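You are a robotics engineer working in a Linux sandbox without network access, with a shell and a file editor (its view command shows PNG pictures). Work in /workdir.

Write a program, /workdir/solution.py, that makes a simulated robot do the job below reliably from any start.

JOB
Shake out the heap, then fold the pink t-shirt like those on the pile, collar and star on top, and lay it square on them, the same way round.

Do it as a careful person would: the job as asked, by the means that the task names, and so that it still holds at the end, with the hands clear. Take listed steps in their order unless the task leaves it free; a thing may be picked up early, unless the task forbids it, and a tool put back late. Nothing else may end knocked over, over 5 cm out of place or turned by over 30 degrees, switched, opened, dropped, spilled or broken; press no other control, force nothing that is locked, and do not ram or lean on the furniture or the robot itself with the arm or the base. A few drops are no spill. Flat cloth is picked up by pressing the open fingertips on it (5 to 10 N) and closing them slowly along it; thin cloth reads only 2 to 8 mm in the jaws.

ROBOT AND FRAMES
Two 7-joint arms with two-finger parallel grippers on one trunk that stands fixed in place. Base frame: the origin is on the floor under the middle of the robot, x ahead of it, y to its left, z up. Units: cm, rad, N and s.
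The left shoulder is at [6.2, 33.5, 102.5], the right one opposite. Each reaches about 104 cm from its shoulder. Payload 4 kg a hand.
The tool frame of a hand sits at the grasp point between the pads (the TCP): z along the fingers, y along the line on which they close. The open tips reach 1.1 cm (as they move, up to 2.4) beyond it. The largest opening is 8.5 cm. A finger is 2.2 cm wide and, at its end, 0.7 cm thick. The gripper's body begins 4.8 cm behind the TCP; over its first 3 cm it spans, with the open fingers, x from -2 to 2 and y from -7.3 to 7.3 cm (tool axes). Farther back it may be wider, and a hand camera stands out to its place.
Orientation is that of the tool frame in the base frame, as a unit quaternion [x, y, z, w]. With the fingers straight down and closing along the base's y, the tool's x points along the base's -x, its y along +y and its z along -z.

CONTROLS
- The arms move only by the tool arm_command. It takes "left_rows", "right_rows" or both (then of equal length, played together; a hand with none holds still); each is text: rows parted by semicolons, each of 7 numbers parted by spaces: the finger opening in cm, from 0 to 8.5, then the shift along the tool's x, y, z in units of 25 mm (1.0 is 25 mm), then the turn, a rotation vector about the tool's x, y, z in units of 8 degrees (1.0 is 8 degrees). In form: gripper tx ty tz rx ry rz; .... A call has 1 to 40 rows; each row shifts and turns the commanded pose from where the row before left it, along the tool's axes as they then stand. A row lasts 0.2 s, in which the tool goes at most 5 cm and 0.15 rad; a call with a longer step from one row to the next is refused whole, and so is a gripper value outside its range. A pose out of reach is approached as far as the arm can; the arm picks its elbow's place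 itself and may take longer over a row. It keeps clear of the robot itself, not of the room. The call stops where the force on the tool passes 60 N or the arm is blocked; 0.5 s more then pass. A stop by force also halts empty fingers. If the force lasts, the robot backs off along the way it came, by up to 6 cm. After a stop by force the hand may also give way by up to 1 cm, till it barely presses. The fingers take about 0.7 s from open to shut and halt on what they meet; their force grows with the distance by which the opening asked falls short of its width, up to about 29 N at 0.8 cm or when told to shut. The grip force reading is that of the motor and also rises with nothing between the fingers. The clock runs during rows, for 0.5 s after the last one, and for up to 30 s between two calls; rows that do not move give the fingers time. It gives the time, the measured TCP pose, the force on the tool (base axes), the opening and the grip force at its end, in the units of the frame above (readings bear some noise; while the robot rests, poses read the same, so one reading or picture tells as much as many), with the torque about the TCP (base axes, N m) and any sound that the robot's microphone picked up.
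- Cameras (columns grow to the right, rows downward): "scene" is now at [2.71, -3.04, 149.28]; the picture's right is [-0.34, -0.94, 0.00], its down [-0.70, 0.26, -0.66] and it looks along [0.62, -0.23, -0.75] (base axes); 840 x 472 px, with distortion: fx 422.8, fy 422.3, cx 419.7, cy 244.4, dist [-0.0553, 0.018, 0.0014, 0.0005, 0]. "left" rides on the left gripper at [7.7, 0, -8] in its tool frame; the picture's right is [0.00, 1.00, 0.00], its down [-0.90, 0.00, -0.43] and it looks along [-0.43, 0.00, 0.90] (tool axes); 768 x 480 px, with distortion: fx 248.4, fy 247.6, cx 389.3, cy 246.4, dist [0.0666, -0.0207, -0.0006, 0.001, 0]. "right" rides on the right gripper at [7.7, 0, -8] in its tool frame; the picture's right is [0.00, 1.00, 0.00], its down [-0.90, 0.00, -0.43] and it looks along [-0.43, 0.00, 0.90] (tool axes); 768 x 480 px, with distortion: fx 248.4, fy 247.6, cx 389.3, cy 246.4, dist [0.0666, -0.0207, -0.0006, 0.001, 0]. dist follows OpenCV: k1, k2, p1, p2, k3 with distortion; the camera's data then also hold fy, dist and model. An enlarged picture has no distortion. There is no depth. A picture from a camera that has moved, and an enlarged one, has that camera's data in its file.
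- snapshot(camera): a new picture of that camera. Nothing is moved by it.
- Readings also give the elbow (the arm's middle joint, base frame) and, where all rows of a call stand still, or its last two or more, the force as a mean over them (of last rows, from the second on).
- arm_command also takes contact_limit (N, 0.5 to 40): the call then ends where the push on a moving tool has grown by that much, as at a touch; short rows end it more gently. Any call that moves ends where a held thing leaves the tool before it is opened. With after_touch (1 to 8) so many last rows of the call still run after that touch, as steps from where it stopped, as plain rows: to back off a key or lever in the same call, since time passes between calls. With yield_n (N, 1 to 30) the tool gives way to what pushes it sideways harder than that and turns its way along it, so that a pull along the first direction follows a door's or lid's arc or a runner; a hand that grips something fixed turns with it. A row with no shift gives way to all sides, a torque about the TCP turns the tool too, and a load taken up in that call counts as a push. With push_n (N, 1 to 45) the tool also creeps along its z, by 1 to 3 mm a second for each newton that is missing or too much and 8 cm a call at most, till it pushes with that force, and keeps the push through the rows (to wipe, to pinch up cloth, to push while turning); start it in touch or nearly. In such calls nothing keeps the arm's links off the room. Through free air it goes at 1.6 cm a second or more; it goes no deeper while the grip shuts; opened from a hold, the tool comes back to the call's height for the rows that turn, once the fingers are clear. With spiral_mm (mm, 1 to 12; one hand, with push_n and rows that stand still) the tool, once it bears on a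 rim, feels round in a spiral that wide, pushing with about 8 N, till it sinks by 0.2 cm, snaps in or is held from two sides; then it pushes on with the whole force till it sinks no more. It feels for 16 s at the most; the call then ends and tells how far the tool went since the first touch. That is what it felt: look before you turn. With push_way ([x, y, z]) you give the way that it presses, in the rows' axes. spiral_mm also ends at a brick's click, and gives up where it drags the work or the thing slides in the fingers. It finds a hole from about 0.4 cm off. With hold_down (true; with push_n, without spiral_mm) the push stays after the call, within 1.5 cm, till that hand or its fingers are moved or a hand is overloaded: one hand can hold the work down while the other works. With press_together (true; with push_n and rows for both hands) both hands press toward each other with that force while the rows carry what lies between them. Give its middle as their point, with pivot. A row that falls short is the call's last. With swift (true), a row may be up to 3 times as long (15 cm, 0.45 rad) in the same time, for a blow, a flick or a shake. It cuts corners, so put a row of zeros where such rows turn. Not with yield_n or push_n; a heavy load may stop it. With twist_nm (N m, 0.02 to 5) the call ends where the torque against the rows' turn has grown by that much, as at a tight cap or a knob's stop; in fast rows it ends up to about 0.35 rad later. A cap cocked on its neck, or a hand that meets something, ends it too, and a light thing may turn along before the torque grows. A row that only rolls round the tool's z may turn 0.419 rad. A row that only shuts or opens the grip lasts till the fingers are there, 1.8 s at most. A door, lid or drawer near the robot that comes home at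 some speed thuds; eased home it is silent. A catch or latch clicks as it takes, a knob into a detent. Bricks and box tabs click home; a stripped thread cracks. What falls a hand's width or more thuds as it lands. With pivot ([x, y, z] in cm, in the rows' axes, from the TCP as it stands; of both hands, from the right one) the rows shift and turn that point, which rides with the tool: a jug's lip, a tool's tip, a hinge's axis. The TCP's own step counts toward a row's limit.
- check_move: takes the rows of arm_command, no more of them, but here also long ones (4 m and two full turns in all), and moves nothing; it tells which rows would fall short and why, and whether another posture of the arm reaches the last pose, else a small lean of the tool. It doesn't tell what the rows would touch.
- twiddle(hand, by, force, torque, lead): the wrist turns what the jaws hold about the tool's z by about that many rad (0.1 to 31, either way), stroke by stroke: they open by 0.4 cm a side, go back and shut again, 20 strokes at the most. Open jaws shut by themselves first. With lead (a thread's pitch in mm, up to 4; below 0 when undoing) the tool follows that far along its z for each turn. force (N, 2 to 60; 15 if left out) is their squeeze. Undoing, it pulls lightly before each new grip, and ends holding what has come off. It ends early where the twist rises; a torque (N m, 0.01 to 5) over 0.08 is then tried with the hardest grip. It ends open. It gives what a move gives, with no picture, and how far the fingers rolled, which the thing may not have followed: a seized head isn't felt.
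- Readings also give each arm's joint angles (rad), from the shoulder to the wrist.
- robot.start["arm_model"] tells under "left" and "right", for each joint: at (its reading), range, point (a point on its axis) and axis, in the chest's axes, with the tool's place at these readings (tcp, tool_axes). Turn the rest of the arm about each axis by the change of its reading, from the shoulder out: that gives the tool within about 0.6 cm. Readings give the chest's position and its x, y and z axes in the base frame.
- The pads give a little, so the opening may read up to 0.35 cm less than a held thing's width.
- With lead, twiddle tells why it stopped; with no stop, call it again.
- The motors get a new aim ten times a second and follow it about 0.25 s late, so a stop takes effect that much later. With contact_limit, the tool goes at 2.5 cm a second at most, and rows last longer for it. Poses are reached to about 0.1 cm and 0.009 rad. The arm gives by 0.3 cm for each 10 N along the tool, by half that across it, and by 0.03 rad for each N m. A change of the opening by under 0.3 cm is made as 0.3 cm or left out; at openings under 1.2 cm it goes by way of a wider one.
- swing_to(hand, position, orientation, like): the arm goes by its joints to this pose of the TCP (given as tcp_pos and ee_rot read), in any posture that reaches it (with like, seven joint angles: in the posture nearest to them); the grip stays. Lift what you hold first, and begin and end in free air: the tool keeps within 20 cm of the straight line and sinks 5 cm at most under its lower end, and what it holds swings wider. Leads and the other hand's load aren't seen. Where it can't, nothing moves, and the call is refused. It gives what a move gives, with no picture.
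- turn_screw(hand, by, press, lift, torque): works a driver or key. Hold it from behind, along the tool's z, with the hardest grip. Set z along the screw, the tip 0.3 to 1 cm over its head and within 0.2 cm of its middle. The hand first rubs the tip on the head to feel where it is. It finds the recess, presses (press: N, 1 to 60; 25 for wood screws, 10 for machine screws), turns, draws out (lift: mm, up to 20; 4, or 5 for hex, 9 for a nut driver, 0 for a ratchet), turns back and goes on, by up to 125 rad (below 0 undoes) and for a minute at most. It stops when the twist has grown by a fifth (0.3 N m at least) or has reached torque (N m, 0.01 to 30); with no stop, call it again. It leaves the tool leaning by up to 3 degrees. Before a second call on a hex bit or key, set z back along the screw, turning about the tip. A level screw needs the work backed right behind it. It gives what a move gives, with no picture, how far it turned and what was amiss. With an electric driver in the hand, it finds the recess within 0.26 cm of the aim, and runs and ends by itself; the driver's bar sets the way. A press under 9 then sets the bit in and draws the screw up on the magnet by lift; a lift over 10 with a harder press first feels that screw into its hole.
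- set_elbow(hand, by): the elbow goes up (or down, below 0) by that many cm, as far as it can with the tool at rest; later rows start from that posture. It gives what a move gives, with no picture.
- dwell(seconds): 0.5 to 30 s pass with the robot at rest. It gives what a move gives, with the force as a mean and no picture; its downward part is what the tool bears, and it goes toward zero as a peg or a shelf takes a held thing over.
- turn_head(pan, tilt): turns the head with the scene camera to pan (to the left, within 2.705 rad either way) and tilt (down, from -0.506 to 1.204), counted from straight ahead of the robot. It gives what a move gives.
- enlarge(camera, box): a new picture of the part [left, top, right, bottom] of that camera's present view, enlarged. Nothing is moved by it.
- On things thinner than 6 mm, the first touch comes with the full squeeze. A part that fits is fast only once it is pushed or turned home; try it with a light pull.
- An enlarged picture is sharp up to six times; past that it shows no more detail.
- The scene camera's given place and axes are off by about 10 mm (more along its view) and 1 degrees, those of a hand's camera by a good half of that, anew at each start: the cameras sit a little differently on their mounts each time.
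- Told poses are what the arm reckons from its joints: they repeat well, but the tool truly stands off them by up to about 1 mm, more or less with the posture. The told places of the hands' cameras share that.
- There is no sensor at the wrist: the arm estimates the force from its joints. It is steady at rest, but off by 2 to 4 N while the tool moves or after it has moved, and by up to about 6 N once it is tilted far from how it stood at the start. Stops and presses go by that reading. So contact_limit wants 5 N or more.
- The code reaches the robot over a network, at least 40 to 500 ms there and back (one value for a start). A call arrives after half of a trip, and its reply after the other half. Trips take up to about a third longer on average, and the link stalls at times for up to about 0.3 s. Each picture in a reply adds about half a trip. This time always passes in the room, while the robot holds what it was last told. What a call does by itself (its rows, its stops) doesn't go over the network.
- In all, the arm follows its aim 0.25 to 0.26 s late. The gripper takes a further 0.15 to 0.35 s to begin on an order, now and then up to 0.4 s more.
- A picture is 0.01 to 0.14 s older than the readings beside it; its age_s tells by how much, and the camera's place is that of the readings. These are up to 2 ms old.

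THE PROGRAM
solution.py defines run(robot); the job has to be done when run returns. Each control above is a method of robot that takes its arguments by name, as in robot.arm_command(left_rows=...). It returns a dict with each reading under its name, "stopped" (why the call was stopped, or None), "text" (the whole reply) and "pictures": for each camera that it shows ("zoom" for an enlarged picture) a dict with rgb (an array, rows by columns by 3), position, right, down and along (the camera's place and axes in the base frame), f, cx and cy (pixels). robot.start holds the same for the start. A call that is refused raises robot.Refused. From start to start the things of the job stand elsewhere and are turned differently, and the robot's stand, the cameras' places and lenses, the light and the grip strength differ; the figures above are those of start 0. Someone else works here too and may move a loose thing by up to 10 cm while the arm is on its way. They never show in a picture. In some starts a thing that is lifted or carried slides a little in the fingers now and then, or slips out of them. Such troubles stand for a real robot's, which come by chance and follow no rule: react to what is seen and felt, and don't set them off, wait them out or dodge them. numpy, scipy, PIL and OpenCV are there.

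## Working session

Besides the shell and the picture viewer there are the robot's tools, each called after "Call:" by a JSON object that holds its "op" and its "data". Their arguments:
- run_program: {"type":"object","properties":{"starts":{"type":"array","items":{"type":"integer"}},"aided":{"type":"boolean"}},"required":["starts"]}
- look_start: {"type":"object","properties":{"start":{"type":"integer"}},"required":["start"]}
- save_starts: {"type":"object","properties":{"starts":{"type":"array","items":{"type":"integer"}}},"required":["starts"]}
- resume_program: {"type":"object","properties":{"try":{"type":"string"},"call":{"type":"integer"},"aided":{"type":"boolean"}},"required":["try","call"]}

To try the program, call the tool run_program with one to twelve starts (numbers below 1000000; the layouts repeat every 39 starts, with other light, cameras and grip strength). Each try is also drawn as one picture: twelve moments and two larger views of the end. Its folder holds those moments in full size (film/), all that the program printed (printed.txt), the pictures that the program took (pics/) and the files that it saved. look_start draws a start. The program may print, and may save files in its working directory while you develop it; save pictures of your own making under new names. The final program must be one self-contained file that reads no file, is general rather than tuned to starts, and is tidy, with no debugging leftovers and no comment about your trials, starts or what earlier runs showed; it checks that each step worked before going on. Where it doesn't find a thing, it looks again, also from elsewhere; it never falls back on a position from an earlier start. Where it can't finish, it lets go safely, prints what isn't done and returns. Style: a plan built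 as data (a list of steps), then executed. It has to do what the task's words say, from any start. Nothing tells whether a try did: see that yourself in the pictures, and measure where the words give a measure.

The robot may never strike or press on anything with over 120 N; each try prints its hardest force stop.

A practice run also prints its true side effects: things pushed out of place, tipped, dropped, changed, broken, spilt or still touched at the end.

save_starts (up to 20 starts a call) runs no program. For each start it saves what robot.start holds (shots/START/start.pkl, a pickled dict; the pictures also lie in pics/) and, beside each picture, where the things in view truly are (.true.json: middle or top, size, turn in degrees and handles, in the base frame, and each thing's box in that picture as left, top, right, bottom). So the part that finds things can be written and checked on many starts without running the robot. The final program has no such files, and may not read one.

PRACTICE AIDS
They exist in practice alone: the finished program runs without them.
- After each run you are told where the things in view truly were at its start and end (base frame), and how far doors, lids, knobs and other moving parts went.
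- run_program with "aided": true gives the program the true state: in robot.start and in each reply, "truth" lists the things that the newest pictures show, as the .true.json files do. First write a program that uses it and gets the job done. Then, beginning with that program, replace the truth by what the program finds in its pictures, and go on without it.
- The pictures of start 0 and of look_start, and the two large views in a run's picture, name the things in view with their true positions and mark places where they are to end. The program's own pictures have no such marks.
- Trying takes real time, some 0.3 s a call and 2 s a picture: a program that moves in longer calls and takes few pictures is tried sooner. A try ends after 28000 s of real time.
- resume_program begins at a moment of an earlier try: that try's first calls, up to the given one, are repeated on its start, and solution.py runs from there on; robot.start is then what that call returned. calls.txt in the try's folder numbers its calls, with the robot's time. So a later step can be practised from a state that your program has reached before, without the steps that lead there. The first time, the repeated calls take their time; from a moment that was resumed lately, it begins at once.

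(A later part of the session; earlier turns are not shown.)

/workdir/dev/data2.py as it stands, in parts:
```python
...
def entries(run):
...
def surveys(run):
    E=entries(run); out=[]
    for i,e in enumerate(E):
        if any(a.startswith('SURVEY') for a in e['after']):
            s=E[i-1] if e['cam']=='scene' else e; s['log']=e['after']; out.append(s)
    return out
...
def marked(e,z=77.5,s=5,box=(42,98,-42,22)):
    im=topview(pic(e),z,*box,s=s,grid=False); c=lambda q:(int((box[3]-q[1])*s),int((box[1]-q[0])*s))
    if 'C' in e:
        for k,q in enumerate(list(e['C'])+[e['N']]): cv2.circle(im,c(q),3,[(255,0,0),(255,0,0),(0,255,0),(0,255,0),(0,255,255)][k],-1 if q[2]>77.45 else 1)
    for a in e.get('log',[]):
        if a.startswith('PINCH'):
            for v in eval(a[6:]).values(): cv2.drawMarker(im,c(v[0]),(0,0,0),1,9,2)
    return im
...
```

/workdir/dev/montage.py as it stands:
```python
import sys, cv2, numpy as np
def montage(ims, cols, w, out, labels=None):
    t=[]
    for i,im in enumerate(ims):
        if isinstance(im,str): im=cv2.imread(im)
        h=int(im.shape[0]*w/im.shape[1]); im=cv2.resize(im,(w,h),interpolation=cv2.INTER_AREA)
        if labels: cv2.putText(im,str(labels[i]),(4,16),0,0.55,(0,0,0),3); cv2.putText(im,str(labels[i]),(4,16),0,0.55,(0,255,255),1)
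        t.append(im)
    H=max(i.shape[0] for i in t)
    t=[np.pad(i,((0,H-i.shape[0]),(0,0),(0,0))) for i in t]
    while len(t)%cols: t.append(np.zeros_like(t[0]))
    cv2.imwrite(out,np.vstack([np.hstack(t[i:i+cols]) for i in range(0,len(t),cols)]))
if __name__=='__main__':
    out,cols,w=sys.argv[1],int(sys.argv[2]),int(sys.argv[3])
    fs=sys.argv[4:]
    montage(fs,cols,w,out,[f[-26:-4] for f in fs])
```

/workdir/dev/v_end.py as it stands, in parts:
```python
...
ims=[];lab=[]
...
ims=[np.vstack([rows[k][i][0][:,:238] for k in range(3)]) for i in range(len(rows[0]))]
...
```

View /workdir/view/end017.png

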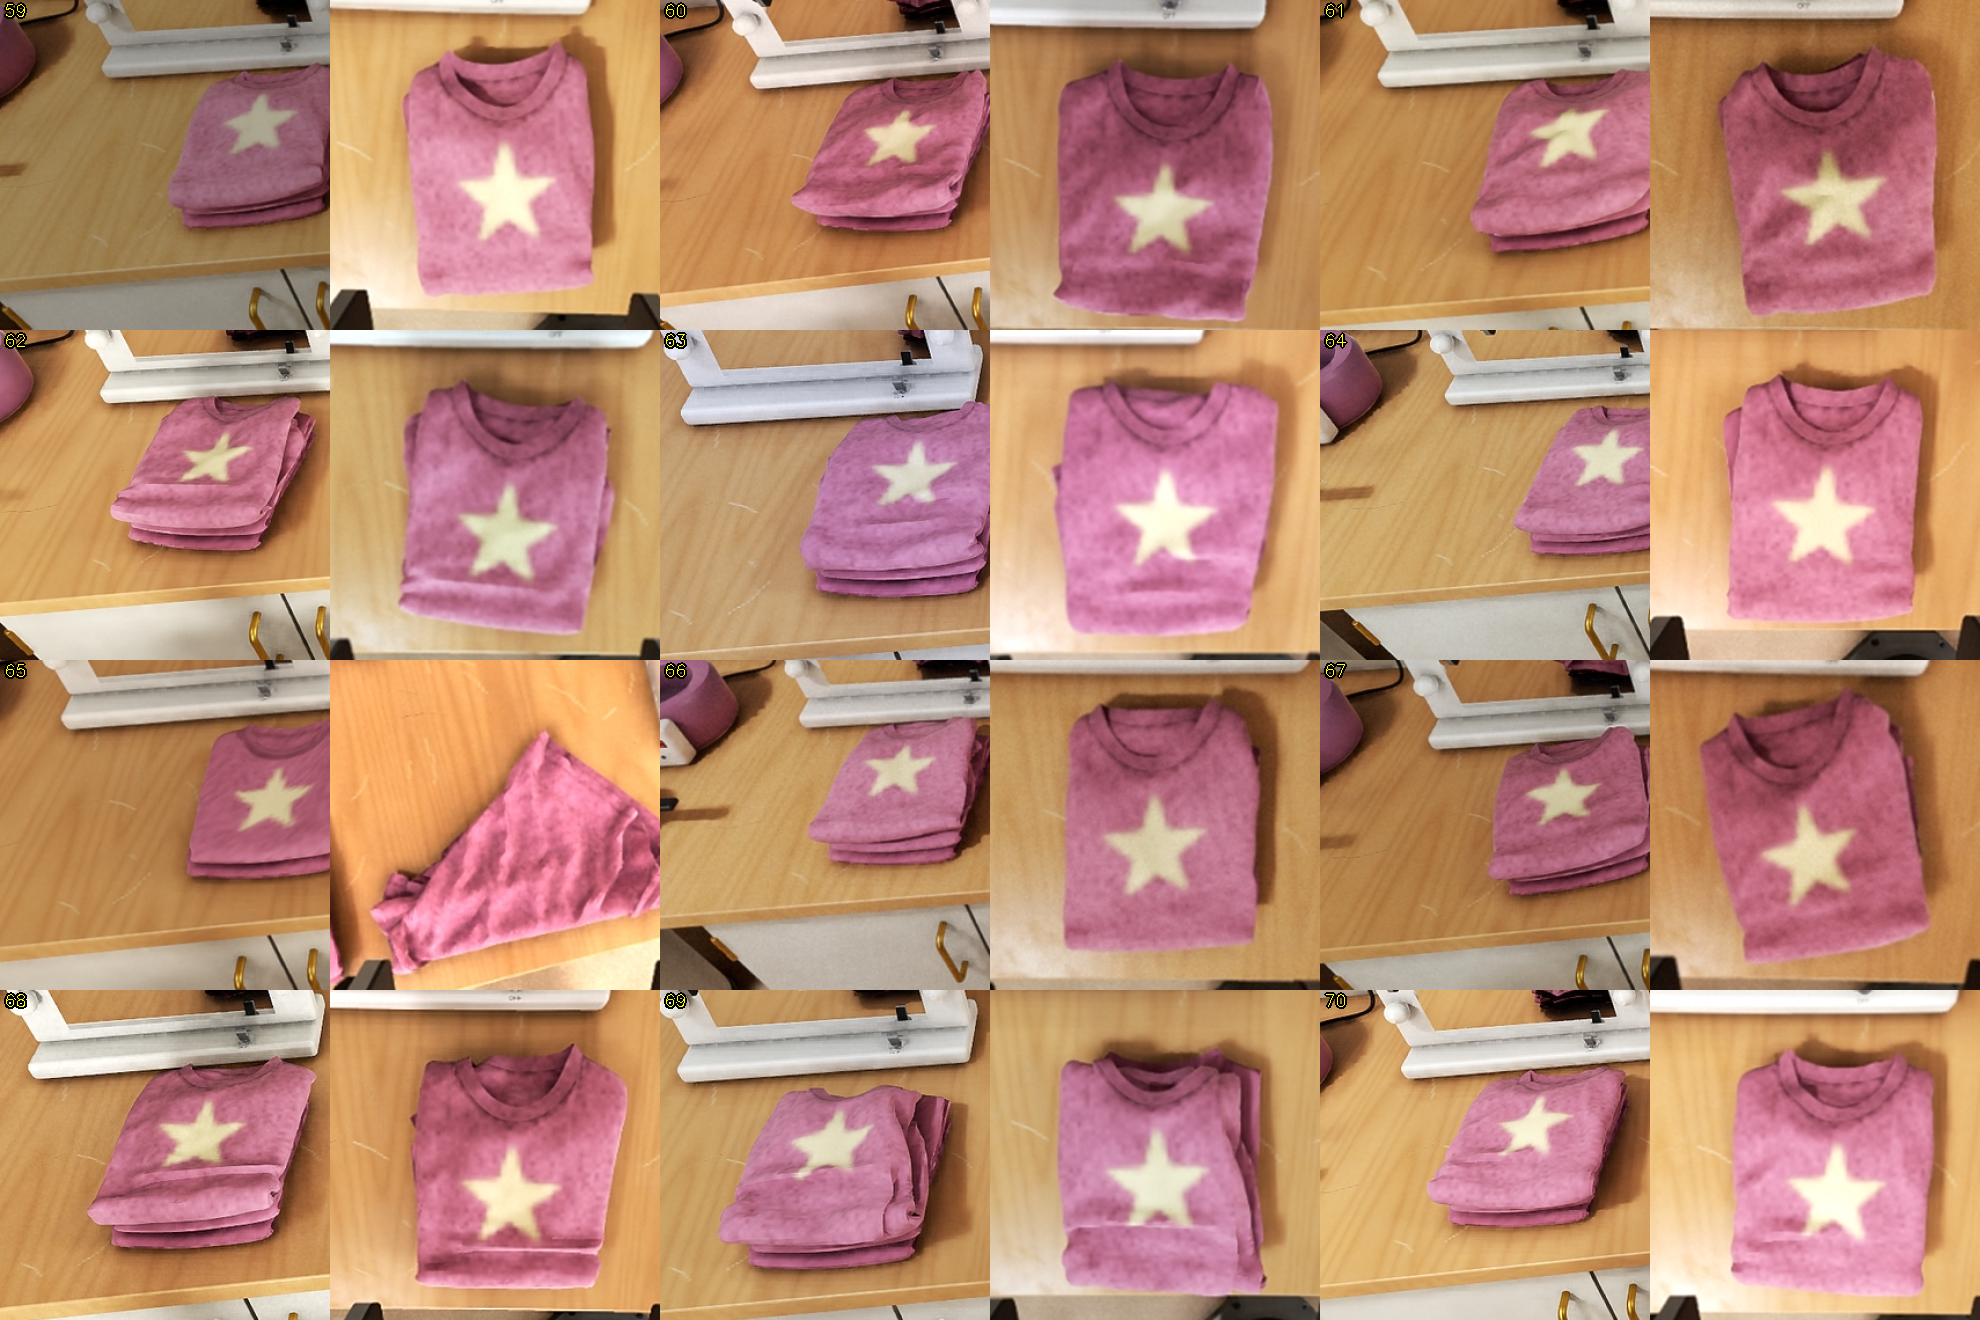

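```bash
cd /workdir; cat dev/v_end.py; cat > dev/v_st.py <<'E'
import sys,glob; sys.path.insert(0,'/workdir/dev')
import data2,cv2,numpy as np
from montage import montage
out=sys.argv[1]; ims=[];lab=[]
for run in sys.argv[2:]:
    run=glob.glob('/workdir/runs/'+run)[0]; E=data2.entries(run); S=data2.surveys(run); n=run.split('start')[-1]
    b=[e for e in S if e['step'].startswith('fold the hem')][-1]; s=[e for e in S if e['step'].startswith('fold the left')][-1]
    c=b['N']; 
    ims.append(cv2.resize(data2.marked(s,78,8,(44,94,c[1]-22,c[1]+28)),(400,400)))
    ims.append(cv2.resize(data2.marked(b,79.5,14,(45,75,c[1]-15,c[1]+15)),(400,400)))
    L=[e for e in E if e['step'].startswith('lay it')]
    z=[e for e in L if e['kind']=='enlarge']; r=[e for e in L if e['cam']=='right']
    a=cv2.imread(z[0]['file']); H,W=a.shape[:2]; ims.append(cv2.resize(a[:int(.62*H),int(.12*W):int(.12*W)+int(.62*H)],(400,400),interpolation=cv2.INTER_AREA))
    ims.append(cv2.resize(cv2.imread(r[0]['file'])[60:420,204:564],(400,400)))
    a=cv2.imread(z[-1]['file']); ims.append(cv2.resize(a[int(.3*H):int(.72*H),int(.18*W):int(.18*W)+int(.42*H)+60],(400,400),interpolation=cv2.INTER_AREA))
    lab+=[n]*5
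montage(ims,5,390,out,lab)
E
python dev/v_st.py view/st1.png 017_start62 017_start68 017_start69 017_start61; python dev/v_st.py view/st2.png 017_start59 017_start64 017_start66 017_start60; for s in 59 60 61 62 63 64 66 67 68 69 70; do echo $s $(grep -A12 "^STEP lay it" runs/017_start$s/log.txt | grep -A1 "^PINCH" | tail -1 | cut -c1-10) $(grep "^BUNDLE" runs/017_start$s/log.txt | tail -1); awk '/^STEP lay it/{f=1} f&&/^PINCH/{getline; print; getline; print}' runs/017_start$s/log.txt | cut -c1-200; done
```

```text
import data2,sys,glob,numpy as np,cv2
from montage import montage
ims=[];lab=[]
runs=sorted(glob.glob('/workdir/runs/'+sys.argv[2]+'_*'))
rows=[[],[],[]]
for run in runs:
    S=data2.surveys(run); t=run.split('start')[-1]
    idx=[i for i,e in enumerate(S) if any(a.startswith('BUNDLE') for a in e['log']) and e['step'].startswith('fold the hem')]
    if not idx: continue
    i=idx[-1]; j=max(k for k in range(i) if not S[k]['step'].startswith('fold the hem')) if any(not S[k]['step'].startswith('fold the hem') for k in range(i)) else i-1
    y=S[i]['N'][1]+1 if 'N' in S[i] else -5
    rows[0].append((data2.marked(S[j],78.0,8,(44,94,y-15,y+15)),t))
    a=data2.marked(S[i],79.5,8,(44,74,y-15,y+15))
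    E=[e for e in data2.entries(run) if e['step'].startswith('lay it') and e['cam']=='left' and e['kind']=='snapshot']
    b=np.zeros_like(a)
    if E:
        e=E[-1]; p=data2.pic(e); x,y=p['position'][0]-2,p['position'][1]; b=data2.marked(e,82.5,8,(x-15,x+15,y-15,y+15))
    rows[1].append((a,t)); rows[2].append((b,t))
ims=[np.vstack([rows[k][i][0][:,:238] for k in range(3)]) for i in range(len(rows[0]))]
montage(ims,len(ims),min(240,2000//len(ims)),sys.argv[1],[r[1] for r in rows[0]])
59 #110 t=227 BUNDLE [11.94, -0.28] 0.71 -1.5 -1.3 0.98 22.0
#110 t=227.5 n=18 real=80  l:[65.94, 1.59, 80.28] g0.81 F[0.5, -1.5, 6.3] q[1.161, -1.384] r:[65.91, -12.64, 80.28] g0.76 F[1.7, 0.5, 8.0] q[1.133, -1.052]
#111 t=232.5 n=18 real=108  l:[74.18, 38.55, 103.56] g0.71 F[-2.2, -3.0, -1.9] q[1.318, -0.915] r:[74.79, 24.04, 103.3] g0.71 F[-0.4, 1.3, 0.9] q[0.74, -1.52]
60 #108 t=219 BUNDLE [12.36, 0.24] -1.45 -1.0 -0.7 0.97 22.9
#108 t=219.4 n=18 real=82  l:[66.82, 2.88, 80.34] g0.74 F[2.9, 0.0, 11.1] q[1.189, -1.377] r:[66.97, -12.11, 80.21] g0.74 F[1.6, 2.0, 5.9] q[1.124, -1.098]
#109 t=223.9 n=18 real=103  l:[76.81, 38.22, 104.45] g0.66 F[-0.1, 0.3, 2.5] q[1.581, -0.953] r:[74.77, 23.54, 103.93] g0.66 F[-1.1, 0.8, -0.6] q[0.778, -1.901]
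61 #142 t=347 BUNDLE [12.36, -0.14] 0.0 -1.5 -1.1 0.96 22.6
#142 t=347.0 n=18 real=38  l:[66.64, 1.98, 80.33] g0.84 F[3.7, -1.4, 8.1] q[1.187, -1.372] r:[66.09, -13.01, 80.16] g0.81 F[2.6, 0.7, 5.0] q[1.03, -1.134]
#143 t=351.5 n=18 real=47  l:[74.81, 37.82, 103.76] g0.81 F[0.9, -0.5, -0.3] q[1.257, -0.965] r:[76.34, 23.02, 102.85] g0.75 F[-0.3, 0.4, -2.1] q[0.717, -1.461]
62 #141 t=324 BUNDLE [12.31, -0.05] 0.23 -1.3 -0.2 0.97 22.7
#141 t=324.4 n=18 real=46  l:[66.38, 4.29, 80.32] g0.88 F[3.3, -0.8, 7.2] q[1.182, -1.328] r:[66.43, -10.34, 80.32] g0.83 F[0.6, 0.7, 6.5] q[1.112, -1.126]
#142 t=328.7 n=18 real=52  l:[76.51, 42.04, 103.89] g0.8 F[0.2, 1.0, 0.3] q[1.562, -0.819] r:[73.72, 27.56, 103.32] g0.77 F[-0.8, -0.3, -1.5] q[0.672, -2.012]
63 #134 t=274 BUNDLE [12.64, -0.37] 1.43 -0.9 0.4 0.94 23.2
#134 t=274.9 n=18 real=34  l:[66.34, 0.06, 80.25] g0.7 F[1.1, -0.2, 8.1] q[1.063, -1.517] r:[67.34, -14.99, 80.26] g0.7 F[2.0, 0.4, 7.0] q[1.183, -1.072]
#135 t=279.1 n=18 real=44  l:[76.12, 33.12, 104.41] g0.62 F[0.3, -1.0, -0.5] q[1.503, -1.122] r:[75.48, 18.04, 103.9] g0.66 F[0.7, 2.4, -1.9] q[0.899, -1.766]
64 #105 t=246 BUNDLE [12.07, 0.03] -0.35 -1.3 -1.9 0.98 22.4
#105 t=246.1 n=18 real=86  l:[65.48, 1.42, 80.36] g0.76 F[3.1, -0.9, 8.4] q[1.182, -1.367] r:[65.5, -13.0, 80.18] g0.72 F[1.1, 0.5, 7.0] q[1.122, -1.052]
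#106 t=250.6 n=18 real=206  l:[73.96, 35.78, 103.58] g0.72 F[-0.8, -1.4, 0.6] q[1.485, -0.983] r:[73.35, 21.35, 103.36] g0.68 F[-2.8, -1.5, -1.0] q[0.88, -1.695]
66 #116 t=249 BUNDLE [12.28, -0.67] 0.64 -1.3 0.9 0.95 23.0
#116 t=249.2 n=18 real=59  l:[66.28, 3.08, 80.32] g0.87 F[3.5, 1.4, 7.4] q[1.127, -1.389] r:[66.77, -12.43, 80.27] g0.81 F[2.8, -1.0, 7.3] q[1.129, -1.096]
   MISSED 1.13 {'left': [65.7, 2.3, 79.8], 'right': [66.0, -11.9, 79.7]} []
67 #107 t=225 BUNDLE [11.93, -0.26] -1.08 -0.8 -0.5 0.96 22.5
#107 t=225.3 n=18 real=100  l:[66.59, 2.34, 80.42] g0.88 F[2.1, 1.0, 8.2] q[1.194, -1.361] r:[66.35, -12.13, 80.27] g0.84 F[3.4, 3.6, 6.4] q[1.112, -1.094]
#108 t=230.0 n=18 real=123  l:[74.07, 40.6, 103.71] g0.76 F[-1.0, 0.8, -2.4] q[1.215, -0.88] r:[75.95, 25.96, 103.11] g0.68 F[0.7, 3.1, 2.0] q[0.667, -1.361]
68 #109 t=260 BUNDLE [12.16, -0.03] 0.42 -1.5 -0.8 0.97 22.4
#109 t=260.3 n=18 real=52  l:[66.31, 3.37, 80.42] g0.75 F[2.9, -3.3, 7.2] q[1.131, -1.388] r:[66.06, -10.93, 80.28] g0.75 F[2.3, -0.7, 5.0] q[1.103, -1.087]
#110 t=264.4 n=17 real=78  l:[75.36, 38.9, 103.72] g0.72 F[1.4, -1.7, -1.0] q[1.414, -0.935] r:[74.24, 24.42, 103.35] g0.72 F[-0.8, -1.5, -3.6] q[0.745, -1.738]
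69 #95 t=229. BUNDLE [12.02, -0.39] -0.82 -1.9 0.4 0.96 22.0
#95 t=229.9 n=18 real=67  l:[66.3, 3.67, 80.38] g0.76 F[3.6, 1.3, 9.4] q[1.208, -1.314] r:[65.7, -11.07, 80.24] g0.84 F[4.2, 0.8, 4.6] q[1.093, -1.094]
#96 t=234.3 n=17 real=128  l:[73.6, 39.65, 103.3] g0.73 F[2.1, -0.6, 0.4] q[1.494, -0.895] r:[72.73, 25.11, 102.81] g0.81 F[1.4, 1.0, -1.8] q[0.827, -1.778]
70 #119 t=273 BUNDLE [12.08, -0.01] -0.95 -1.3 -0.7 0.97 22.4
#119 t=273.3 n=18 real=66  l:[65.69, 2.84, 80.31] g0.83 F[2.8, 1.2, 7.3] q[1.051, -1.435] r:[65.87, -12.02, 80.24] g0.83 F[3.8, -1.2, 6.2] q[1.124, -1.086]
#120 t=278.1 n=17 real=84  l:[75.93, 41.39, 103.49] g0.79 F[-0.9, 1.2, 0.0] q[1.414, -0.902] r:[74.2, 26.58, 102.63] g0.76 F[-1.7, -0.3, -3.3] q[0.703, -1.833]
```

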